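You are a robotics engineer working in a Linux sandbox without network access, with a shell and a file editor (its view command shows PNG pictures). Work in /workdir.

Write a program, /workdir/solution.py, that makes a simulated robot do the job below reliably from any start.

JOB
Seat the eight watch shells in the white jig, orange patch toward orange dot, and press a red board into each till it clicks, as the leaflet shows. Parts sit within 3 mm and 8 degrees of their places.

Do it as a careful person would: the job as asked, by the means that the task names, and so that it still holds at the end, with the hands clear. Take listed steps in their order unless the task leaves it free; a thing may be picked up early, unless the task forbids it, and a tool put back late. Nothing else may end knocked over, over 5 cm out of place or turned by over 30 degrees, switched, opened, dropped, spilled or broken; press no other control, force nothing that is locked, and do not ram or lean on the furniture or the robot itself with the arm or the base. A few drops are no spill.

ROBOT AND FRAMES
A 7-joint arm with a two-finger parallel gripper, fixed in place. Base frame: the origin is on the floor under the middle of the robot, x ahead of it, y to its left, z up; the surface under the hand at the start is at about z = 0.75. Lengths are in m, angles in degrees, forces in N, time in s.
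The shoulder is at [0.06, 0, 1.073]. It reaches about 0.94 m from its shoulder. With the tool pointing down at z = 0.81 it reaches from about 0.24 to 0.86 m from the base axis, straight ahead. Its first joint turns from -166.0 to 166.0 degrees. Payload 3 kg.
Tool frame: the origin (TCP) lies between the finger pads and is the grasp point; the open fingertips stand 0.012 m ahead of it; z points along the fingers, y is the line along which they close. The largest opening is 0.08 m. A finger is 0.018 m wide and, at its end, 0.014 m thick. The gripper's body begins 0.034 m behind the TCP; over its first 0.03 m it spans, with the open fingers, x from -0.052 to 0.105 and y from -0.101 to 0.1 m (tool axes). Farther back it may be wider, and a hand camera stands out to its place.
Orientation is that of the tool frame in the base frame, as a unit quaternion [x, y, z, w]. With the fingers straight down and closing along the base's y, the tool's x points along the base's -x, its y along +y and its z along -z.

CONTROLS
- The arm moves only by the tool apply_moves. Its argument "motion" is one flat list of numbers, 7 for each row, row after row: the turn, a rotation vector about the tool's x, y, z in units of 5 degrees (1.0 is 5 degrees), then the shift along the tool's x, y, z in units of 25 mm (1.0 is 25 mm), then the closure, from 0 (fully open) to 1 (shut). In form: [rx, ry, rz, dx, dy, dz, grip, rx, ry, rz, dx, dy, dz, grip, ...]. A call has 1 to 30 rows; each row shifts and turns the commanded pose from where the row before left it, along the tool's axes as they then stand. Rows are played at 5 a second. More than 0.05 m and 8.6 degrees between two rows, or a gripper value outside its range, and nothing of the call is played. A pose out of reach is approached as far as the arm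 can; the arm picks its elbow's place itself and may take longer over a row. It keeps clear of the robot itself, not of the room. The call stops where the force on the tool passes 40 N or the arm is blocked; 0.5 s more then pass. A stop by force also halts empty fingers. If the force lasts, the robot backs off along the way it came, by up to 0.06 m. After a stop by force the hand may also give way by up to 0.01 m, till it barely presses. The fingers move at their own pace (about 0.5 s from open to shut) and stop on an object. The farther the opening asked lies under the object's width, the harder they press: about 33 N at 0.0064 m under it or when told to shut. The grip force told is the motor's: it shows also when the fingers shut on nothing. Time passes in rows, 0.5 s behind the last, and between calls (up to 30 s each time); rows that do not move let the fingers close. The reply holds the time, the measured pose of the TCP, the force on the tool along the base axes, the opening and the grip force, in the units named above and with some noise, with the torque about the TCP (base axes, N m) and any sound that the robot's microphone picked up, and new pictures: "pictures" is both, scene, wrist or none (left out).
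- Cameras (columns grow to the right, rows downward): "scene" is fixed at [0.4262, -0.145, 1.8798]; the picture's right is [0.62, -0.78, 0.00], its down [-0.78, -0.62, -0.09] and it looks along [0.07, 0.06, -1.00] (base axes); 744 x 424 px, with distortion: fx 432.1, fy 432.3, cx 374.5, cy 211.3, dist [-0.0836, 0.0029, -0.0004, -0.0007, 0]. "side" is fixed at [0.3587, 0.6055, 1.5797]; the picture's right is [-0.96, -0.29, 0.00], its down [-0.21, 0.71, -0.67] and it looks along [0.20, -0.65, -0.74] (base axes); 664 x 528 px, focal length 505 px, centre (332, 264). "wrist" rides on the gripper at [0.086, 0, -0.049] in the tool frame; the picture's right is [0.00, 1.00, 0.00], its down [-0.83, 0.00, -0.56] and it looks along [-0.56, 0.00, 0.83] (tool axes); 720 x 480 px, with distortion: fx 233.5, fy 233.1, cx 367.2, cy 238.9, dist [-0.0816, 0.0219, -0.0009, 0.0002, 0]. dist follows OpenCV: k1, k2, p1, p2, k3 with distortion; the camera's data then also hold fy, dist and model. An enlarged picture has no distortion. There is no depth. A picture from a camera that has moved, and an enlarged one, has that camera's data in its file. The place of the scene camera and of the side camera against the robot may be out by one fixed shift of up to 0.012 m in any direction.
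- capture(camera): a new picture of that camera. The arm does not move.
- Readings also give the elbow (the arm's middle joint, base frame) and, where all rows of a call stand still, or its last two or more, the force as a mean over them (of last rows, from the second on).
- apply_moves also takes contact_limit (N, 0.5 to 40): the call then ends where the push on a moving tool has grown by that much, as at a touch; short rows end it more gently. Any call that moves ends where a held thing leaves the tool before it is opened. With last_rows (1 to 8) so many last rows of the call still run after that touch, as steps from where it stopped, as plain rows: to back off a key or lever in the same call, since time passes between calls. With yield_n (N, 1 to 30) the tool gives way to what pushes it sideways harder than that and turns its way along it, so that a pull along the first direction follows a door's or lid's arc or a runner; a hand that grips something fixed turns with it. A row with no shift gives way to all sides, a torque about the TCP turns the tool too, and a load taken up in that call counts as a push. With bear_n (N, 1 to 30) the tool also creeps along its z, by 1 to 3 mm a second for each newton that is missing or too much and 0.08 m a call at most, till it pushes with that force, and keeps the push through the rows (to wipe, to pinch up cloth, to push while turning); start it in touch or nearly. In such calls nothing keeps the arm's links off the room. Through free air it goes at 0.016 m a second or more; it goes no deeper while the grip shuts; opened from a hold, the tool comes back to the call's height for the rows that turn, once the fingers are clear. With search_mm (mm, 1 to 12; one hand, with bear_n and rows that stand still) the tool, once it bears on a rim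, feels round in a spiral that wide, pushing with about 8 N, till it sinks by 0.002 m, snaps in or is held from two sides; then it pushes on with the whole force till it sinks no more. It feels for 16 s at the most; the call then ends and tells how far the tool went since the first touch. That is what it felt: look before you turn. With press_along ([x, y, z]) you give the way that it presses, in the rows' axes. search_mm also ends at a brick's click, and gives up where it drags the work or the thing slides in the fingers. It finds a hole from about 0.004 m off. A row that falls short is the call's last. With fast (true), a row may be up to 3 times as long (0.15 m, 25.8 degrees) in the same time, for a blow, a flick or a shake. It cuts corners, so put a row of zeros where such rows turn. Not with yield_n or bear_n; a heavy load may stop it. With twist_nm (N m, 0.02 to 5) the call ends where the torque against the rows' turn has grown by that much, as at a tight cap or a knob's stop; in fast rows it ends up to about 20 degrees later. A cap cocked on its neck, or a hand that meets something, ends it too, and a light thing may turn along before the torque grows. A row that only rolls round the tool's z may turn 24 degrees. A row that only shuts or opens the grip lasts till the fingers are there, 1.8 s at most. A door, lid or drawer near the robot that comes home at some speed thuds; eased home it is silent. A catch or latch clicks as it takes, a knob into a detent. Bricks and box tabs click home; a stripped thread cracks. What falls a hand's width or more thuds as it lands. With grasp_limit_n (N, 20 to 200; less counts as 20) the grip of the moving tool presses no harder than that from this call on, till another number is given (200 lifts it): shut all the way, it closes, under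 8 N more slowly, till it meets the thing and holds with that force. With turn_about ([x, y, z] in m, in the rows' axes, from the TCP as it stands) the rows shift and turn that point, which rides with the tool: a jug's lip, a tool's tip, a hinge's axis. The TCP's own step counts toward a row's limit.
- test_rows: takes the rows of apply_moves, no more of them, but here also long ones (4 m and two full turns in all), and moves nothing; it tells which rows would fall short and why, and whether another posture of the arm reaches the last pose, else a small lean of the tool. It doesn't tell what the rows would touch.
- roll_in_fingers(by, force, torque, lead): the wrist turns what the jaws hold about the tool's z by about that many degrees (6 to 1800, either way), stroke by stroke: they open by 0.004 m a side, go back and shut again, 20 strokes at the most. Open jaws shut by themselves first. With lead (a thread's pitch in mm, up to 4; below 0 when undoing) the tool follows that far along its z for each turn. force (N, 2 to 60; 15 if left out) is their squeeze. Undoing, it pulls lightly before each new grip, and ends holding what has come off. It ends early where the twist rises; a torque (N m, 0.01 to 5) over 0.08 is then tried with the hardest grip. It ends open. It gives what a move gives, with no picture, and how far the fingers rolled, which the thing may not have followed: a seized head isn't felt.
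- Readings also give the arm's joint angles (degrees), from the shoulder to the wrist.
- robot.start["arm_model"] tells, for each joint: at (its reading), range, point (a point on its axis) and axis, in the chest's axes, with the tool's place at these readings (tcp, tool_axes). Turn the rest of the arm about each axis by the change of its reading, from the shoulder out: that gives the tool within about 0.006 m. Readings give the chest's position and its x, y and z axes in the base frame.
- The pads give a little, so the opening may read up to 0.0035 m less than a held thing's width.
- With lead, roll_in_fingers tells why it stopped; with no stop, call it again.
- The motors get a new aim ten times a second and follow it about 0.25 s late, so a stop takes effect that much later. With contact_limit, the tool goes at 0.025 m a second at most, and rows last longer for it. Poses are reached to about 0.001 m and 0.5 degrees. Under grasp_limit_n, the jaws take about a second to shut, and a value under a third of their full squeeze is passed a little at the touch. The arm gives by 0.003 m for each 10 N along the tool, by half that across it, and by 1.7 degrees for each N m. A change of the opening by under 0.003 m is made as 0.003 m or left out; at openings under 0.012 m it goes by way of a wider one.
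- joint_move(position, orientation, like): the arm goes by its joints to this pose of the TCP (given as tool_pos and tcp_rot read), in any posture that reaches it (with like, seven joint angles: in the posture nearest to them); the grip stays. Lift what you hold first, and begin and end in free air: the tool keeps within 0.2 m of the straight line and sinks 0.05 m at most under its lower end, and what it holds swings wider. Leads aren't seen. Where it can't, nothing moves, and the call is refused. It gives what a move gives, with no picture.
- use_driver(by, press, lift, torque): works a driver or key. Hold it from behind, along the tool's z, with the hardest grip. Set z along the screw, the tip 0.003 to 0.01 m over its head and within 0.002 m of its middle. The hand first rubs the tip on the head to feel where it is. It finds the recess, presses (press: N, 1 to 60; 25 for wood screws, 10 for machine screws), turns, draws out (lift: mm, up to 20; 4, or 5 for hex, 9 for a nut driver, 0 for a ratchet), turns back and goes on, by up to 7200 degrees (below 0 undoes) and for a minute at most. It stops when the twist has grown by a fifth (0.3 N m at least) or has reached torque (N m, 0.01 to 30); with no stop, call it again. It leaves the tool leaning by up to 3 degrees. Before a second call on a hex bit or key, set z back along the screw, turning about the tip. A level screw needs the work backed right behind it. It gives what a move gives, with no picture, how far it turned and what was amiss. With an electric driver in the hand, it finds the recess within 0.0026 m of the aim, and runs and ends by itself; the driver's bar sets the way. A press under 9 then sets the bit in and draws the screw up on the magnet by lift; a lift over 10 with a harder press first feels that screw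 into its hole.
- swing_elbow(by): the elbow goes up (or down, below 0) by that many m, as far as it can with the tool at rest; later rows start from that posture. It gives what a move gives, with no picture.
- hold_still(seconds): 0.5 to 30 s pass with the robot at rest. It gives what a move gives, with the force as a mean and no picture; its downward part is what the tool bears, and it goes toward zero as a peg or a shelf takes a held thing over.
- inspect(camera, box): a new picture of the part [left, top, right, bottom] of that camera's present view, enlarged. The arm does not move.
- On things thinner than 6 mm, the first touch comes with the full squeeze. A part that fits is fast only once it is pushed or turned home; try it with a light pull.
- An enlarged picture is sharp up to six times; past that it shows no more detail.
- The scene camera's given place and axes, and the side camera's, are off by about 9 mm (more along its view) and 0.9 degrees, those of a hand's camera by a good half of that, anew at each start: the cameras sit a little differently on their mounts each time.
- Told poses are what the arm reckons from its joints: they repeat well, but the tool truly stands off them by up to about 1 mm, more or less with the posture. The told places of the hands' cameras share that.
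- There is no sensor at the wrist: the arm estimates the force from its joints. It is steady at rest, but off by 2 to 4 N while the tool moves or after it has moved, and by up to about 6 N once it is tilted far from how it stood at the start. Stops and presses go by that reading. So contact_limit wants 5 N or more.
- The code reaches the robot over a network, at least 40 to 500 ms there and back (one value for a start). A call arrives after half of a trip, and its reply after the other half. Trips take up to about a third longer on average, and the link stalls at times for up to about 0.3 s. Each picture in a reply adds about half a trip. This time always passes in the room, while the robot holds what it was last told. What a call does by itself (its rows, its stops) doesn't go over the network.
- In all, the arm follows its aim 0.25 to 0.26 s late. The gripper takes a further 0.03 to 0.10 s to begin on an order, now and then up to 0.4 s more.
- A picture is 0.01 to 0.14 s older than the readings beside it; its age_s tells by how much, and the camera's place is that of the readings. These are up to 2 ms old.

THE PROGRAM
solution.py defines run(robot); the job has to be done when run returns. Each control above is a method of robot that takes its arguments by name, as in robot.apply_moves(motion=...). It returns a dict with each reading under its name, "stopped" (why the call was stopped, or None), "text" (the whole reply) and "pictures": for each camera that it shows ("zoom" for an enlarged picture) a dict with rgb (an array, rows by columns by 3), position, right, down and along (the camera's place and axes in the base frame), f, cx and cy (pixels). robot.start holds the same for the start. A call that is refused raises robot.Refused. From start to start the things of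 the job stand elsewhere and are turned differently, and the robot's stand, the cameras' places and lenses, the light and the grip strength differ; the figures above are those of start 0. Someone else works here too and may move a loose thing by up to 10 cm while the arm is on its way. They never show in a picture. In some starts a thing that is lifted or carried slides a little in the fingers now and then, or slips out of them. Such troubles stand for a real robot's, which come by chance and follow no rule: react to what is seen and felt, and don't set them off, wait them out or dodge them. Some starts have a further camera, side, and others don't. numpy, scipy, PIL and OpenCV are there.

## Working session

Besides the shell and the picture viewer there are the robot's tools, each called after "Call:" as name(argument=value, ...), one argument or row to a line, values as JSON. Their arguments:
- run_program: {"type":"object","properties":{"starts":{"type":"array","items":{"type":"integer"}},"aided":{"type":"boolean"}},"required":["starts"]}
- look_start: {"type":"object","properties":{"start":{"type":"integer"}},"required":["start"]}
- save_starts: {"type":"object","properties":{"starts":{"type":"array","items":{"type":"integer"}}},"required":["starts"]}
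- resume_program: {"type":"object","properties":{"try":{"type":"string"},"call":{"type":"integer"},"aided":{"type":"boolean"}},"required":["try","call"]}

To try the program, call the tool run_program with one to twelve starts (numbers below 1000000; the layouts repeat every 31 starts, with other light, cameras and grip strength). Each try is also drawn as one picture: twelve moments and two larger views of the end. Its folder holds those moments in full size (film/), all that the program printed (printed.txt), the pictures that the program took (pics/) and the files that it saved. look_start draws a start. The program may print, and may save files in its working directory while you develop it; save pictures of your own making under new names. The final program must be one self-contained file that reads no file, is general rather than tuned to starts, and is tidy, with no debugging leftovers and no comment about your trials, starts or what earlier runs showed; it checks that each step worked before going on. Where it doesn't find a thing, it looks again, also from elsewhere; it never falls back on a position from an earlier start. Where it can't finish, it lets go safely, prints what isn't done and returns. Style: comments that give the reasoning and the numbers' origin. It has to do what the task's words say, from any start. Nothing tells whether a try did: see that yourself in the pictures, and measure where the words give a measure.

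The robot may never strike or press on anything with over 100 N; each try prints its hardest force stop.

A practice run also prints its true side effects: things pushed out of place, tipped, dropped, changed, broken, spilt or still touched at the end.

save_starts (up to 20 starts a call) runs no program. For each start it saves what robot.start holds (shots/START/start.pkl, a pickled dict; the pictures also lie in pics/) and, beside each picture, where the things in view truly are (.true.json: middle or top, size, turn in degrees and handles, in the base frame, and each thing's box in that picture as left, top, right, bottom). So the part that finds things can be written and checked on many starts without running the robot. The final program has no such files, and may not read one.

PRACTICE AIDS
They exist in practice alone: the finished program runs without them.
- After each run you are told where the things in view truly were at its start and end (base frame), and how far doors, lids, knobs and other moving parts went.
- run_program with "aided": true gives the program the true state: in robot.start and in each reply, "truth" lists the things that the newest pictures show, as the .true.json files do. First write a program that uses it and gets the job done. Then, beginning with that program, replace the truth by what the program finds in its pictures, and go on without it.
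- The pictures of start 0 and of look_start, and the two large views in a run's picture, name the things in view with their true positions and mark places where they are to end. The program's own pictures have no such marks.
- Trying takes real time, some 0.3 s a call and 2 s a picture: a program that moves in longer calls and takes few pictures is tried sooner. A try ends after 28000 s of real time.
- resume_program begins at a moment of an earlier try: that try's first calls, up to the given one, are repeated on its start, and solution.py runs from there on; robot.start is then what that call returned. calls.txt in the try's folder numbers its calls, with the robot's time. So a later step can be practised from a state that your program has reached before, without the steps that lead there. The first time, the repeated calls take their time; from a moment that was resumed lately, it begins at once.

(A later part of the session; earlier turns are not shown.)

```bash
cd /workdir && ls && wc -l src/*.py && cat mk.sh && cat src/a_vision.py
```

```text
dev
mk.sh
pics
runs
shots
solution.py
src
src_011
src_027
src_033
src_038
src_042
src_046
start0
  472 src/a_vision.py
  244 src/b_arm.py
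  410 src/c_place.py
  572 src/d_job.py
 1698 total
#!/bin/sh
# mk.sh [extra files]: builds solution.py
cd /workdir; cat src/a_vision.py src/b_arm.py src/c_place.py src/d_job.py > dev/sol.py; cat dev/sol.py "$@" > solution.py; python3 -m py_compile solution.py && wc -l dev/sol.py; rm -rf __pycache__
"""Seat eight watch shells in the jig and press a red board into each.

The order is the leaflet's: a shell into the far left nest, its board, seven
more shells, seven more boards. A board's battery ends on the side away from
the orange dot.

The wrist camera is first calibrated on the jig's dots. Parts are then found by
fitting their edges in enlarged pictures, again before each grip, and once more
in the fingers, so that a moved or slid part costs no accuracy. A board is only
1 mm thick and can't be pinched off the table; it is carried, with the lightest
grip, by its battery, which stands up on stiff leads.

Boards that lie on the jig are cleared off first, and eased out where they are
wedged between the nests. A part that can't be taken the way it has to go in
(too far, tilted, hemmed in, fallen over) is put upright on a free spot and taken
anew. After any mishap the table is surveyed again, and the job goes on from
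what is seen.

Poses are 4 x 4 matrices, lengths in m and angles in degrees. The sizes of the
things were triangulated in calibrated close-ups.
"""
from collections import Counter
from copy import copy
from dataclasses import dataclass
from itertools import permutations, product

import cv2
import numpy as np
from numpy.linalg import inv, norm
from scipy.optimize import least_squares
from scipy.spatial.transform import Rotation
from scipy.stats import siegelslopes

MM = 0.001
UP = np.array([0.0, 0.0, 1.0])
TABLE_Z = 0.75  # As told; the calibration measures it.


class Trouble(Exception):
    """A step did not work; the job goes on from what is seen next."""


# ---------------------------------------------------------------- geometry

def pose(rotation=np.eye(3), place=(0, 0, 0)):
    rotation, place = np.asarray(rotation, float), np.asarray(place, float)
    out = np.zeros(np.broadcast_shapes(rotation.shape[:-2], place.shape[:-1]) + (4, 4))
    out[..., :3, :3], out[..., :3, 3], out[..., 3, 3] = rotation, place, 1
    return out


def shift(x=0.0, y=0.0, z=0.0):
    return pose(place=(x, y, z))


def spin(axis, degrees):
    vector = np.multiply.outer(np.radians(degrees), np.eye(3)["xyz".index(axis)])
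    return pose(Rotation.from_rotvec(vector).as_matrix())


def nudge(six):
    """The pose of a rotation vector (radians) and a shift."""
    return pose(Rotation.from_rotvec(six[:3]).as_matrix(), six[3:])


def carry(frames, points):
    """Points (n x 3) given in one or many frames, in the frames' parent."""
    return np.asarray(points) @ np.swapaxes(frames[..., :3, :3], -1, -2) + frames[..., None, :3, 3]


def unit(vectors):
    return vectors / np.maximum(norm(vectors, axis=-1, keepdims=True), 1e-12)


def dot(a, b):
    return np.sum(a * b, axis=-1)


def angle(a, b):
    return np.degrees(np.arccos(np.clip(dot(unit(a), unit(b)), -1, 1)))


def heading(vectors):
    return np.degrees(np.arctan2(vectors[..., 1], vectors[..., 0]))


def tilt(frames):
    return angle(frames[..., :3, 2], UP)


def levelled(frame):
    return shift(*frame[:3, 3]) @ spin("z", heading(frame[:3, 0]))


def apart(a, b):
    """The distance and the angle between two poses."""
    turn = Rotation.from_matrix(a[:3, :3].T @ b[:3, :3])
    return norm(a[:3, 3] - b[:3, 3]), np.degrees(turn.magnitude())


def lattice(xs, ys, zs):
    """All points with these coordinates, which are in mm."""
    return np.array(list(product(xs, ys, zs)), float) * MM


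# ---------------------------------------------------------------- pictures

class View:
    """A picture with its camera; `correction` leads from its told pose to its true one."""

    def __init__(self, picture, correction=np.eye(4)):
        self.rgb = np.asarray(picture["rgb"], np.float32)
        axes = np.column_stack([picture[key] for key in ("right", "down", "along")])
        self.told = pose(Rotation.from_matrix(axes).as_matrix(), picture["position"])
        self.pose = self.told @ correction
        self.focal = np.array([picture["f"], picture.get("fy", picture["f"])])
        self.centre = np.array([picture["cx"], picture["cy"]])
        self.dist = np.array(picture.get("dist", np.zeros(5)), float)
        self.size = np.array(self.rgb.shape[1::-1])
        self.fingers = np.zeros(self.rgb.shape[:2], np.float32)  # 1 where they hide the view.

    def project(self, points):
        local = (points - self.pose[:3, 3]) @ self.pose[:3, :3]
        # Clipping sends what is beside or behind the camera far out of the picture.
        x, y = (np.clip(local[..., i] / np.maximum(local[..., 2], 1e-6), -3, 3) for i in (0, 1))
        k1, k2, p1, p2, k3 = self.dist
        r2 = x * x + y * y
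        gain = 1 + r2 * (k1 + r2 * (k2 + r2 * k3))
        bent = [x * gain + 2 * p1 * x * y + p2 * (r2 + 2 * x * x),
                y * gain + 2 * p2 * x * y + p1 * (r2 + 2 * y * y)]
        return np.stack(bent, -1) * self.focal + self.centre

    def on_plane(self, pixels, z):
        """Where the rays of these pixels meet the level plane at z."""
        bent = ((np.asarray(pixels, float) - self.centre) / self.focal).reshape(-1, 1, 2)
        flat = cv2.undistortPointsIter(bent, np.eye(3), self.dist, None, None,
                                       (cv2.TERM_CRITERIA_COUNT, 20, 0)).reshape(-1, 2)
        rays = np.column_stack([flat, np.ones(len(flat))]) @ self.pose[:3, :3].T
        return self.pose[:3, 3] + rays * (z - self.pose[2, 3]) / np.minimum(rays[:, 2:], -1e-3)

    def shows(self, points, border=2):
        pixels = self.project(points)
        return np.all((pixels >= border) & (pixels < self.size - border), axis=-1)

    def scale(self, point):
        """Pixels for each metre at this point."""
        return self.focal[0] / max((point - self.pose[:3, 3]) @ self.pose[:3, 2], 0.03)


def sample(image, pixels):
    return cv2.remap(image, pixels.astype(np.float32), None, cv2.INTER_LINEAR,
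                     borderMode=cv2.BORDER_REPLICATE)


def colours(rgb):
    """Masks of the colours at the work place, as ratios so that shade doesn't matter."""
    r, g, b = np.moveaxis(rgb + 4.0, -1, 0)
    pale = np.maximum(g, b) < 1.25 * r  # White under any cast; the table has 1.4 even in glare.
    blue = ~pale & (b > 1.45 * g)       # The table has about 1.1, tray and mat 1.7 or more.
    return {"pale": pale, "blue": blue, "table": ~pale & ~blue & (g > 1.25 * r),
            "red": (r > 1.35 * g) & (r > g + 14) & (b > 0.85 * g)}


def blobs(mask, least):
    """The pixels (column, row) of each patch of at least so many, the largest first."""
    _, labels, stats, _ = cv2.connectedComponentsWithStats(mask.astype(np.uint8))
    order = 1 + np.argsort(-stats[1:, cv2.CC_STAT_AREA])
    return [np.argwhere(labels == i)[:, ::-1] for i in order if stats[i, cv2.CC_STAT_AREA] >= least]


def peaks(score, spacing, least, most):
    """The highest points (column, row) of an image, at least `spacing` pixels apart."""
    score, found = score.astype(np.float32), []
    while len(found) < most:
        _, value, _, where = cv2.minMaxLoc(score)
        if value <= least:
            break
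        found.append(np.array(where))
        cv2.circle(score, where, int(spacing), float(least) - 1, -1)
    return found


# ---------------------------------------------------------------- the parts

# Weights on red, green and blue that are higher inside an edge than outside it.
RED, NOT_RED, ORANGE = (1, -1, 0), (-1, 1, 0), (1, 0, -1)
BRIGHT, BLACK = (0.6, 0.4, 0), (0.3, -0.7, -0.6)
OUTLINE, BOLD, FINE = range(3)


def polygon_edges(corners, top, foot, tint, role, spacing=1.0):
    """Samples along an anticlockwise polygon (mm): x, y, top, foot, normal, tint, role."""
    corners, rows = np.array(corners, float), []
    for a, b in zip(corners, np.roll(corners, -1, axis=0)):
        count = max(1, int(norm(b - a) / spacing))
        along = unit(b - a)
        rows += [[*(a + (b - a) * (i + 0.5) / count), top, foot, along[1], -along[0], *tint, role]
                 for i in range(count)]
    return rows


def box_edges(x, y, length, width, *rest):
    corners = np.array([(-1, -1), (1, -1), (1, 1), (-1, 1)]) * (length / 2, width / 2)
    return polygon_edges(corners + (x, y), *rest)


def disc_edges(x, y, radius, z, tint, count):
    turns = np.arange(count) * 2 * np.pi / count
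    return [[x + radius * c, y + radius * s, z, z, c, s, *tint, FINE]
            for c, s in zip(np.cos(turns), np.sin(turns))]


class Face:
    """One side of a part as pictures show it, in a frame whose z points out of it.

    edges: what is fitted. mark: a patch of colour that leads the search, as its place, its
    tint, the least of that tint for its brightness, and its radius.
    """

    def __init__(self, edges, mark):
        self.edges, self.mark = np.array(edges), mark

    def hidden(self, points, normals, eye):
        return np.zeros(len(points), bool)

    def seen_edges(self, eye, rough):
        """Points, normals and tints of the edges to fit from `eye` (in the part's frame)."""
        points, role = self.edges[:, :3] * MM, self.edges[:, 9]
        normals = np.column_stack([self.edges[:, 4:6], np.zeros(len(points))])
        facing = dot(eye - points, normals) > 0
        # A raised block meets its ground at its foot on the near side, at its top on the far one.
        points[facing, 2] = self.edges[facing, 3] * MM
        # Fine marks would be mixed up from afar; the near outline is blurred by the side face.
        use = role != FINE if rough else ~(facing & (role == OUTLINE))
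        use &= ~self.hidden(points, normals, eye)
        return points[use], normals[use], self.edges[use, 6:9]


class Kind(Face):
    """A sort of part, and its upper side. Its frame lies in the middle of its underside, with
    the jig's axes when it is seated.

    underside: in that frame turned over about x. handle: points of what the pads take;
    grip_at: its middle, which is to lie grip_depth ahead of the TCP. grips: closing axis, width
    and cost, the one that it is put in with first. play: the gap at each open finger. pitch:
    the hand's, for the best view of it. body: points on its hull. seat_z: its height over the
    nest's floor. sure_fit: a share of edges midway between a fallen one's and the best that
    chance gives among all turns.
    """

    def __init__(self):
        super().__init__(self.edges, self.mark)

    def face_toward(self, point):
        """The side that is seen from a point, and that side's frame."""
        return (self, np.eye(4)) if point[2] > 0 else (self.underside, spin("x", 180))


class Shell(Kind):
    """38 x 32 x 9.2 mm with an opening of 33.6 x 27.6; the patch lies toward -x."""
    name = "shell"
    edges = np.array(
        box_edges(0, 0, 26.75, 20.75, 3.2, 3.2, BRIGHT, BOLD, 1.2)      # Grey floor.
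        + box_edges(-8.58, 0, 7.8, 12.05, 3.43, 3.43, ORANGE, BOLD)     # Patch.
        + [row for x, y in product((-16.23, 16.23), (-13.23, 13.23))    # Brass screws.
           for row in disc_edges(x, y, 0.74, 9.15, BRIGHT, 10)])
    mark = np.array([-8.0, 0, 3.5]) * MM, ORANGE, 0.12, 3 * MM
    underside = Face(  # Glare changes all but its outline, whose corners are rounded by 6.5 mm.
        polygon_edges([(np.copysign(12.5, c) + 6.5 * c, np.copysign(9.5, s) + 6.5 * s)
                       for turn in np.radians(np.arange(7.5, 360, 15))
                       for c, s in [(np.cos(turn), np.sin(turn))]], -1.2, -6.3, BLACK, BOLD),
        (np.array([0, 0, -3]) * MM, BLACK, -0.85, 9 * MM))
    handle = np.vstack([lattice(range(-15, 16, 2), (-16, 16), range(2, 10)),
                        lattice((-19, 19), range(-11, 12, 2), range(2, 10))])
    grip_at, grip_depth = np.array([0, 0, 7.0]) * MM, 7.2 * MM  # The tips stay 2.2 mm up.
    grips = [((0, 1, 0), 32 * MM, 0), ((1, 0, 0), 38 * MM, 30)]
    body = lattice(np.linspace(-18, 18, 13), np.linspace(-15, 15, 11), (0, 9.3))
    play, pitch, seat_z, sure_fit = 3 * MM, 0, 0.0, 0.78

    def hidden(self, points, normals, eye):
        """What lies behind the near wall."""
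        at_rim = points + (eye - points) * (9.2 * MM - points[:, 2:]) / (eye[2] - points[:, 2:])
        return (points[:, 2] < 9 * MM) & np.any(abs(at_rim[:, :2]) > (16.2 * MM, 13.2 * MM), axis=1)


class Board(Kind):
    """31.5 x 25.5 x 1 mm; the battery stands beyond +x and leans out, the motor lies beyond -y."""
    name = "board"
    pieces = np.array([(-1.7, 1.73, 5.15, 5.15, 1.97),      # x, y, length, width, top: black chip,
                       (-12.46, -0.87, 2.73, 11.35, 2.67),  # long socket,
                       (-1.91, -4.05, 15.6, 3.8, 2.55),     # gold row,
                       (-1.8, -9.6, 6.95, 2.75, 2.6),       # short socket,
                       (7.64, -6.7, 3.05, 2.68, 1.6),       # small chip,
                       (5.2, -23.0, 8.0, 8.0, 5.2)])        # motor.
    edges = np.array(
        polygon_edges([(-15.83, -12.83), (15.83, -12.83), (15.83, 12.83), (-11.0, 12.83),
                       (-15.83, 8.0)], 0.95, 0.5, RED, OUTLINE, 1.2)
        + [row for piece in pieces[:-1] for row in box_edges(*piece, 1, NOT_RED, BOLD, 1.1)]
        + box_edges(11.16, 5.16, 3.6, 4.5, 2.68, 2.68, NOT_RED, FINE)   # Silver can.
        + disc_edges(-13.2, -10.23, 1.46, 1.1, NOT_RED, 12)             # Gold rings and a pad.
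        + disc_edges(12.23, 10.2, 1.46, 1.1, NOT_RED, 12)
        + disc_edges(-7.44, -11.13, 0.82, 1.1, NOT_RED, 6)
        + [row for x, y in ((-6.87, 10.55), (4.24, 10.55), (8.68, 10.55), (-2.42, 8.38), (-9.1, -9.2))
           for row in box_edges(x, y, 0.96, 1.7, 1.1, 1.1, NOT_RED, FINE)]  # Small white marks.
        + [row for x, y in ((-2.03, 10.9), (-8.7, 4.33), (-8.7, -0.1), (2.45, 2.12), (11.33, -8.8))
           for row in box_edges(x, y, 1.7, 0.96, 1.1, 1.1, NOT_RED, FINE)])
    mark = np.array([1.0, 1.5, 1.0]) * MM, RED, 0.12, 9 * MM
    underside = Face(
        polygon_edges([(-15.83, -8.0), (-11.0, -12.83), (15.83, -12.83), (15.83, 12.83),
                       (-15.83, 12.83)], 0, -0.5, RED, OUTLINE, 1.2)
        + [row for piece in ((-0.72, 2.52, 11.4, 5.15), (-10.57, 4.08, 4.55, 7.2),  # Label, can
                             (5.6, -5.2, 7.6, 7.25), (9.45, 7.65, 6.4, 2.95))       # and chips.
           for row in box_edges(*piece, 0, 0, NOT_RED, BOLD, 1.1)]
        + [row for x, y, radius in ((-9.18, -4.14, 2.1), (-2.46, -4.14, 2.1), (-13.2, 10.2, 1.46))
           for row in disc_edges(x, y, radius, 0, NOT_RED, 12)],                    # Gold pads.
        (np.zeros(3), RED, 0.12, 9 * MM))
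    motor = np.array([5.0, -22.0, 3.0]) * MM
    battery = shift(26.3 * MM, 0, 11.5 * MM) @ spin("z", 6) @ spin("y", 14)  # 3.6 x 16 x 19 mm.
    handle = carry(battery, lattice((-1.8, 1.8), range(-8, 9, 2), np.arange(-9, 9.5, 1.0)))
    grip_at, grip_depth = carry(battery, [(0, 0, 5 * MM)])[0], 3 * MM  # The tips clear a shell's rim.
    # Held by its edges the battery swivels at a touch, so that grip only serves to fetch it.
    grips = [(battery[:3, 0], 3.6 * MM, 0), (battery[:3, 1], 16 * MM, 100)]
    body = np.vstack([lattice(np.linspace(-15, 15, 11), np.linspace(-12, 12, 9), (0, 2.8)),
                      lattice((2, 5, 8), range(-27, -11, 3), (5.5,)),   # Motor and its leads.
                      lattice((15, 18, 21), (-2, 2), (7,)),             # Battery leads.
                      carry(battery, lattice((-1.8, 1.8), np.linspace(-8, 8, 6), (-9, -3, 3, 9.5)))])
    play, pitch, sure_fit = 4.5 * MM, 12, 0.65
    seat_z = 4.7 * MM  # It lies at 5.1 mm and clicks down to 4.3.

    def hidden(self, points, normals, eye):
        """Edges with no red to be seen beside them, for a piece or the battery in the way."""
        beside = points + np.where(self.edges[:, 9:] == OUTLINE, -0.4, 0.4) * MM * normals
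        heights = np.array([1, 1.5, 1.9, 2.5, 3.8, 5])[:, None, None] * MM
        rays = (beside + (eye - beside) * (heights - beside[:, 2:]) / (eye[2] - beside[:, 2:])) / MM
        covered = np.any(abs(rays[0, :, :2]) > (15.8, 12.8), axis=1)
        for x, y, length, width, top in self.pieces:
            covered |= np.all(abs(rays - (x, y, 0)) < (length / 2, width / 2, top), axis=2).any(axis=0)
        points, eye = carry(inv(self.battery), points), carry(inv(self.battery), [eye])[0]
        crossing = points + (eye - points) * points[:, :1] / (points[:, :1] - max(eye[0], 1e-6))
        return covered | ((eye[0] > 0) & (abs(crossing[:, 1]) < 9.5 * MM) & (crossing[:, 2] < 13 * MM))


SHELL, BOARD = Shell(), Board()
BOARD_TOP = 2.8 * MM  # Its highest pieces, which take the press.
CATCHES = 5.1 * MM    # How high it lies in its shell before the click.
# Shares of edges met: a right pose in plain view has over 0.7, a wrong one under 0.35.
FAIR_FIT, GOOD_FIT = 0.5, 0.7


def refine(view, face, frame, reaches=(2.5, 1.5, 1.1, 0.6, 0.45, 0.45)):
    """Draw a pose onto the edges in an enlarged picture, seeking them within ever smaller
    reaches (mm). Gives the share of edges that were met, and the pose."""
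    share = 0.0
    for reach in reaches:
        eye = (inv(frame) @ view.pose)[:3, 3]
        points, normals, tints = face.seen_edges(eye, rough=reach > 1)
        if eye[2] < 0.2 * norm(eye) or len(points) < 30:
            return 0.0, frame
        pixels = view.project(carry(frame, points))
        inside = view.shows(carry(frame, points)) & (sample(view.fingers, pixels[None])[0] < 0.5)
        along = unit(view.project(carry(frame, points + 1e-4 * np.cross(UP, normals))) - pixels)
        across = np.column_stack([-along[:, 1], along[:, 0]])
        per_mm = view.scale(frame[:3, 3]) * MM
        step = max(reach * per_mm, 3.0) / 12
        soft = cv2.GaussianBlur(view.rgb, (0, 0), max(0.8, step))
        lines = pixels[:, None] + across[:, None] * step * np.arange(-14, 15)[:, None]
        profile = dot(sample(soft, lines), tints[:, None])
        fall = profile[:, :-2] - profile[:, 2:]
        crests = fall[:, 1:-1] * (fall[:, 1:-1] >= np.maximum(fall[:, :-2], fall[:, 2:]))
        best = 1 + np.argmax(crests * np.exp(-(np.arange(-12, 13) / 16) ** 2), axis=1)
        before, top, after = (fall[np.arange(len(best)), best + i] for i in (-1, 0, 1))
        vertex = np.clip((after - before) / np.maximum(2 * (2 * top - before - after), 1e-6), -1, 1)
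        found = pixels + across * ((best - 13 + vertex) * step)[:, None]
        clear = inside & (top >= np.maximum(before, after))
        clear &= top > max(0.2 * np.percentile(top, 75), 0.8)
        # Gauss-Newton with Cauchy weights; the damping (mm, and 20 mm for a radian) holds
        # what a picture barely tells.
        for _ in range(4):
            to_camera = inv(view.pose) @ frame
            local = carry(to_camera, points)
            flat = local[:, :2] / local[:, 2:]
            miss = dot(found - flat * view.focal - view.centre, across)
            slope = np.column_stack([across, -dot(across, flat)]) * view.focal[0] / local[:, 2:]
            slope = slope @ to_camera[:3, :3]
            jacobian = np.hstack([np.cross(points, slope), slope])
            weighted = jacobian.T * clear / (1 + (miss / (2.5 * step)) ** 2) ** 2
            damping = np.diag(np.repeat([20.0, 1 / MM], 3) * per_mm) ** 2 * 0.02 * reach ** 2
            frame = frame @ nudge(np.linalg.solve(weighted @ jacobian + damping, weighted @ miss))
        met = clear & (abs(miss) < max(0.12 * per_mm, 0.8))
        share = met.sum() / max(inside.sum(), 0.65 * len(points))
    return share, frame


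def best_fit(fits):
    return max(fits, key=lambda fit: fit[0])


# Turns to try in a search: every 12 degrees about a face's normal, which leans by so much in
# so many ways. Only a part that has fallen lies steeply.
FLAT_TURNS, STEEP_TURNS = (
    np.concatenate([spin("z", way) @ spin("y", lean) @ spin("z", np.arange(0, 360, 12) - way)
                    for lean, ways in leans for way in np.arange(ways) * 360 / ways])
    for leans in (((0, 1), (16, 6), (32, 10)), ((50, 15), (68, 18), (86, 20))))


def search(view, face, near, within, turns=FLAT_TURNS):
    """The best fit (share, pose) of a face in any of these turns, up to `within` from a point."""
    place, tint, least, radius = face.mark
    turns = turns[angle(turns[:, :3, 2], view.pose[:3, 3] - near) < 78]  # Others are seen edge-on.
    shrink = min(1.0, 1 / (view.scale(near) * 0.6 * MM))  # Down to 0.6 mm a pixel.
    per_metre = view.scale(near) * shrink
    small = cv2.resize(view.rgb, None, fx=shrink, fy=shrink, interpolation=cv2.INTER_AREA)
    glow = np.clip(small @ np.float32(tint) / (small.mean(axis=2) + 20) - least, 0, 0.25)
    glow = cv2.GaussianBlur(glow, (0, 0), radius * per_metre, borderType=cv2.BORDER_CONSTANT)
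    rows, columns = np.indices(glow.shape)
    middle = view.project(near) * shrink
    glow[np.hypot(columns - middle[0], rows - middle[1]) > (within + 0.01) * per_metre] = 0
    small = cv2.GaussianBlur(small, (0, 0), 0.7 * MM * per_metre)
    points, normals, tints = (a[::2] for a in face.seen_edges(UP, rough=True))
    offsets = lattice(np.arange(-6, 6.1, 1.5), np.arange(-6, 6.1, 1.5), [0])[:, :2] * per_metre
    fits = [(0.0, None)]
    spots = peaks(glow, 0.025 * per_metre, max(0.01, 0.4 * glow.max()), 3)
    for peak in sorted(spots, key=lambda spot: norm(spot - middle)):
        anchor = view.on_plane([(peak + 0.5) / shrink], near[2] + place[2])[0]
        frames = shift(*anchor) @ turns @ shift(*-place)
        inner, outer = (view.project(carry(frames, points + side * MM * normals)) * shrink - 0.5
                        for side in (-1, 1))
        scores = np.array([
            np.tanh(np.einsum("fpc,pc->fp", sample(small, inner + offset)
                              - sample(small, outer + offset), tints) / 30).mean(axis=1)
            for offset in offsets])
        tried = []
        for index in np.argsort(-scores.max(axis=0)):
            if any(apart(frames[index], other)[1] < 25 for other in tried):
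                continue
            tried.append(frames[index])
            move = view.pose[:3, :2] @ offsets[np.argmax(scores[:, index])] / per_metre
            fits.append(refine(view, face, shift(*move) @ frames[index]))
            if len(tried) == 10 or fits[-1][0] > GOOD_FIT:
                break
        if best_fit(fits)[0] > FAIR_FIT:
            break
    frame = best_fit(fits)[1]
    if frame is None or norm((frame[:3, 3] - near)[:2]) > within + 5 * MM:  # That is a neighbour.
        return 0.0, None
    # A flat thing looks nearly the same with its normal mirrored in the line of sight.
    sight = unit(view.pose[:3, 3] - frame[:3, 3]) @ frame[:3, :3]
    mirror = unit(np.cross(UP, sight)) * 2 * np.radians(angle(UP, sight))
    fits += [refine(view, face, frame @ nudge([*turn, 0, 0, 0])) for turn in (0 * UP, mirror)]
    fits.append(refine(view, face, best_fit(fits)[1]))  # The distance settles slowest.
    return best_fit(fits)


def fallen_fits(views, kind, near, within):
    """The sure fits of a part that lies upside down, or steeply and so up to 16 mm higher."""
    for view, rise, (side, turns) in product(views, (-8, 0, 8, 16), ((UP, STEEP_TURNS), (-UP, FLAT_TURNS))):
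        face, flip = kind.face_toward(side)
        share, frame = search(view, face, near + rise * MM * UP, within, turns)
        if share > kind.sure_fit:
            yield share, frame @ flip


def locate(view, kind, guess, within):
    """The pose of a part that should be about at `guess`, or None."""
    face, flip = kind.face_toward((inv(guess) @ view.pose)[:3, 3])
    guess = guess @ flip
    fits = [refine(view, face, guess), refine(view, face, guess, (0.9, 0.7, 0.6, 0.45, 0.45))]
    for rise in (0, -4, 4, -8, 8):  # A search counts on the height, which a slide changes.
        if best_fit(fits)[0] < (FAIR_FIT if rise else GOOD_FIT):
            fits.append(search(view, face, guess[:3, 3] + rise * MM * UP, within))
    share, frame = best_fit(fits)
    return frame @ flip if share > FAIR_FIT and apart(frame, guess)[0] < within else None
```

```bash
cd /workdir && cat src/b_arm.py
```

```text
# ---------------------------------------------------------------- the arm

SHOULDER = np.array([0.06, 0.0, 1.073])
DOWN = spin("y", 180)  # The fingers point down and the camera is on the side of -x.
FULL_OPENING = 0.08
TIP = 0.012            # From the TCP to the fingertips.
GRIP_FORCE = 20        # The least there is.
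TOUCH_FORCE = 9        # Well over the force reading's error of 4 N.


def ramp(values):
    return np.maximum(values, 0)


def wrapped(degrees):
    return (degrees + 180) % 360 - 180


def posture(tools):
    """With the elbow up: the wrist's room to spare, outward or down to 60 mm over the table, and
    about its three joint angles, the last one from the middle of its range. The lengths are
    those of robot.start["arm_model"]."""
    upper_arm, forearm_length, kink, offset, hand = 0.3266, 0.3928, np.radians(12.1), 0.088, 0.207
    x, y, z = (tools[..., :3, i] for i in range(3))
    knuckle = tools[..., :3, 3] - hand * z - SHOULDER
    aside = ahead = unit(np.cross(z, np.cross(UP, knuckle)))
    for _ in range(4):  # The forearm's line and the wrist's place depend on each other.
        wrist = knuckle - offset * aside
        span, out = norm(wrist, axis=-1), unit(wrist * (1, 1, 0))
        cosine = (span ** 2 + forearm_length ** 2 - upper_arm ** 2) / (2 * span * forearm_length)
        slope = (np.arcsin(wrist[..., 2] / span) - np.arccos(np.clip(cosine, -1, 1)) - kink)[..., None]
        forearm = out * np.cos(slope) + UP * np.sin(slope)
        # A nearly straight wrist could roll any way; it is taken to stay as it usually is.
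        aside = unit(forearm - dot(forearm, z)[..., None] * z
                     + ramp(0.3 - dot(forearm, ahead))[..., None] * ahead)
    twist = np.degrees(np.arctan2(dot(aside, y), -dot(aside, x)))
    spare = np.minimum(upper_arm + forearm_length - span, SHOULDER[2] + wrist[..., 2] - TABLE_Z - 0.06)
    return spare, angle(aside, ahead), 90 - angle(forearm, ahead), wrapped(twist + 45)


def strain(tools):
    """How awkward these poses are for the arm. It is infinite out of reach and near the joints'
    ends: a bend of -33 degrees and a twist of 164, which is less certain with a straight wrist."""
    spare, roll, bend, twist = posture(tools)
    twist = abs(twist) + 1.5 * ramp(20 - bend)
    cost = 1500 * ramp(0.025 - spare) + ramp(22 - bend) + 0.3 * ramp(roll - 45) + 2 * ramp(twist - 140)
    return np.where((spare > 0.002) & (bend > -20) & (roll < 100) & (twist < 161), cost, np.inf)


def handy(tool):
    """A pose to look from, drawn toward the shoulder and turned as far as the arm needs."""
    inward = unit((SHOULDER - tool[:3, 3]) * (1, 1, 0))
    pulls, turns = np.array(list(product(np.arange(0, 0.3, 0.01), range(-40, 41, 10)))).T
    tools = pose(spin("z", turns)[:, :3, :3] @ tool[:3, :3], tool[:3, 3] + np.outer(pulls, inward))
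    return tools[np.argmin(strain(tools) + 300 * pulls + abs(turns))]


def lean_and_yaw(tool):
    """A tool's turn as a lean (rotation vector) that follows a turn about the vertical."""
    lean = unit(np.cross(-UP, tool[:3, 2])) * np.radians(angle(-UP, tool[:3, 2]))
    return lean, heading(-Rotation.from_rotvec(-lean).apply(tool[:3, 0]))


def line(a, b, step, least=1):
    """Poses on the straight way from a to b, each within a row's limits of the one before."""
    (lean_a, yaw_a), (lean_b, yaw_b) = lean_and_yaw(a), lean_and_yaw(b)
    turn = wrapped(yaw_b - yaw_a)
    turning = abs(turn) + np.degrees(norm(lean_b - lean_a))
    count = int(np.ceil(max(least, apart(a, b)[0] / step, turning / 8)))
    parts = np.arange(1, count + 1) / count
    leans = Rotation.from_rotvec(lean_a + np.outer(parts, lean_b - lean_a)).as_matrix()
    places = a[:3, 3] + np.outer(parts, b[:3, 3] - a[:3, 3])
    return list(pose(leans, places) @ spin("z", yaw_a + parts * turn) @ DOWN)


def twist_evenly(route):
    """The route with the tool so turned that the last joint goes evenly from its first angle
    to its final one, and so never through the gap in its range."""
    twists = posture(route)[3]
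    return route @ spin("z", np.linspace(twists[0], twists[-1], len(route)) - twists)


def finger_points(opening):
    """The fingers are 18 mm wide and 14 thick at the tips; behind the TCP they slant outward."""
    one = np.vstack([lattice(np.linspace(-9, 9, 7), np.linspace(0, 14 + 0.45 * ramp(-z), 6), [z])
                     for z in (12, 8, 4, 0, -6, -12, -20, -28)]) + (0, opening / 2, 0)
    return np.vstack([one, one * (1, -1, 1)])


HAND_POINTS = np.vstack([
    lattice(np.linspace(-21, 21, 8), np.linspace(-102, 102, 35), [-32]),    # Underside, 2 mm spare.
    lattice((-27, 27), np.linspace(-104, 104, 27), [-44]),
    lattice((-34, 0, 34), np.linspace(-104, 104, 15), (-60, -100)),
    lattice([-54], np.linspace(-104, 104, 15), (-60, -100)),                # Cable.
    lattice(np.linspace(68, 107, 7), np.linspace(-17, 17, 6), (-34, -66)),  # Camera.
    lattice((-65, 0, 65), (-65, 0, 65), (-120, -200, -290))])               # Wrist.


def hand_points(opening):
    return np.vstack([HAND_POINTS, finger_points(opening)])


class Arm:
    """Moves, grip and wrist camera, in poses of the base frame."""

    def __init__(self, robot):
        self.robot, self.reading = robot, robot.start
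        self.aim = self.tool  # Rows go on from the commanded pose, so it is kept track of.
        self.closure = 1 - self.opening / FULL_OPENING
        self.clicked = False  # Whether a click has been heard since this was last cleared.
        self.first_picture = robot.start["pictures"]["wrist"]
        self.mount = inv(self.tool) @ View(self.first_picture).told
        self.correction = np.eye(4)

    @property
    def tool(self):
        return pose(Rotation.from_quat(self.reading["tcp_rot"]).as_matrix(), self.reading["tool_pos"])

    @property
    def opening(self):
        return self.reading["gripper_width"]

    @property
    def holding(self):
        return self.closure == 1 and self.opening > 1.5 * MM

    def follow(self, poses, pressing=False, **options):
        """Play rows through these poses; tells whether they ran to their end."""
        for first in range(0, len(poses), 30):
            batch, motion = poses[first:first + 30], []
            for a, b in zip([self.aim] + batch, batch):
                step = inv(a) @ b
                motion += [*Rotation.from_matrix(step[:3, :3]).as_rotvec(degrees=True) / 5,
                           *step[:3, 3] / 0.025, np.clip(self.closure, 0, 1)]
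            self.reading = self.robot.apply_moves(motion=[float(v) for v in motion], **options)
            self.clicked |= any(word in str(self.reading.get("heard")) for word in ("snap", "click"))
            self.aim = batch[-1]
            if self.reading["stopped"] or "out of reach" in self.reading["text"]:
                self.aim = self.tool
                return False
            if not pressing:
                # The tool scatters by 0.3 mm round its aim, so one reading only counts for a
                # half; a larger gap is no scatter.
                gap = inv(self.aim) @ self.tool
                weight = 1 if norm(gap[:3, 3]) > 1.5 * MM else 1 / 2
                self.aim = self.aim @ nudge(
                    weight * np.r_[Rotation.from_matrix(gap[:3, :3]).as_rotvec(), gap[:3, 3]])
        return True

    def run_through(self, corners, step=0.035):
        """Go through free air from pose to pose. The still row at the end steadies pictures."""
        goal = corners[-1]
        for _ in range(3):
            rows = [row for a, b in zip([self.aim, *corners], corners) for row in line(a, b, step)]
            if not self.follow(rows + [goal]):
                raise Trouble(self.reading["stopped"] or "the way leads out of reach")
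            distance, turn = apart(self.tool, goal)
            if distance < 1.5 * MM and turn < 1.5:
                return
            corners = [goal]
        raise Trouble("the arm doesn't get to its place")

    def move(self, goal, step=0.012):
        self.run_through([goal], step)

    def settle(self, goal):
        """Come down to a pose, anew until the tool's scatter sideways happens to be small."""
        for _ in range(5):
            self.run_through([shift(z=2.5 * MM) @ goal, goal], 4 * MM)
            if norm((self.tool - goal)[:2, 3]) < 0.35 * MM:
                break

    def feel(self, goal, step=2 * MM, force=TOUCH_FORCE):
        """Go slowly until a touch; gives the way that was left."""
        self.follow(line(self.aim, goal, step), pressing=True, contact_limit=force)
        return apart(self.tool, goal)[0]

    def bear(self, touch, force):
        """Press down from the pose of first touch, until there is a click or that force."""
        self.move(shift(z=5 * MM) @ touch)
        idle = self.reading["ft_force"][2]
        for depth in np.arange(2, 20, 1.5) * MM:  # The arm gives by 1 mm for 2 to 4 N.
            free = self.follow(line(self.aim, shift(z=-depth) @ touch, 1.6 * MM), pressing=True)
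            if self.clicked or not free or self.reading["ft_force"][2] - idle > force:
                break

    def ease(self, force, turn, length):
        """Push what is held with a steady force and turn it slowly, until it has gone that far
        or stays put. A wedged part only creeps, by 0.2 mm and 0.6 degrees a second."""
        start, shut, turned, trail = self.tool, self.opening, 0.0, []
        while self.holding and len(trail) < 150 and apart(self.tool, start)[0] < length:
            if self.opening < shut + 0.6 * MM:  # A part that lags in its turn prises the jaws open.
                turned = min(turned + 1.5, norm(turn))
            lack = (force + self.reading["ft_force"]) / 4 * MM  # Arm and pads give 1 mm for 4 N.
            goal = pose(Rotation.from_rotvec(turned * unit(turn), degrees=True).as_matrix() @ start[:3, :3],
                        self.aim[:3, 3] + lack / max(1, norm(lack) / (2.5 * MM)))
            self.follow(line(self.aim, goal, MM, least=5), pressing=True)
            trail.append(np.r_[self.tool[:3, 3] / MM, turned])
            if len(trail) > 8 and norm(trail[-1] - trail[-9]) < 0.6:
                break
        self.follow(line(self.aim, self.tool, 2 * MM), pressing=True)

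    def open(self, opening, force=GRIP_FORCE):
        self.closure = 1 - opening / FULL_OPENING
        self.follow([self.aim] * 3, pressing=True, grasp_limit_n=force)

    def route(self, goal):
        """The straight way from here to a pose, with poses enough for the last joint's turn."""
        twist = abs(posture(goal)[3] - posture(self.aim)[3])
        return np.array([self.aim] + line(self.aim, goal, 0.025, twist / 6))

    def raise_elbow(self):
        """The arm leaves its elbow wherever a turn has put it, but `posture` counts on it up."""
        if abs(self.reading["joint angles"][2]) > 20:
            self.reading = self.robot.swing_elbow(by=0.3)
            self.aim = self.tool

    def unwind(self, goal):
        """Go by the joints to a pose near the start's height, in the usual posture."""
        like = [float(heading(goal[:3, 3] - SHOULDER)), -10, 0, 130, 0, 60, 0]
        self.reading = self.robot.joint_move(
            position=goal[:3, 3].tolist(), like=like,
            orientation=Rotation.from_matrix(goal[:3, :3]).as_quat().tolist())
        self.aim = self.tool

    def picture(self):
        return View(self.robot.capture(camera="wrist")["pictures"]["wrist"], self.correction)

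    def close_up(self, point, radius):
        """An enlarged picture of what lies within `radius` of a point."""
        view = View(self.first_picture)
        view.pose = self.tool @ self.mount @ self.correction
        # Pictures are 3 by 2, and a box under 120 x 80 pixels gains no detail.
        half = np.clip(radius * view.scale(point), 40, view.size[1] / 2) * np.array([1.5, 1])
        middle = np.clip(view.project(point), half, view.size - half)
        box = [int(v) for v in (*(middle - half), *(middle + half))]
        view = View(self.robot.inspect(camera="wrist", box=box)["pictures"]["zoom"], self.correction)
        for finger in np.split(finger_points(self.opening), 2):
            for piece in finger[finger[:, 2] >= 0], finger[finger[:, 2] <= 0]:
                outline = cv2.convexHull(view.project(carry(self.tool, piece)).astype(np.int32))
                cv2.fillConvexPoly(view.fingers, outline, 1)
        return view
```

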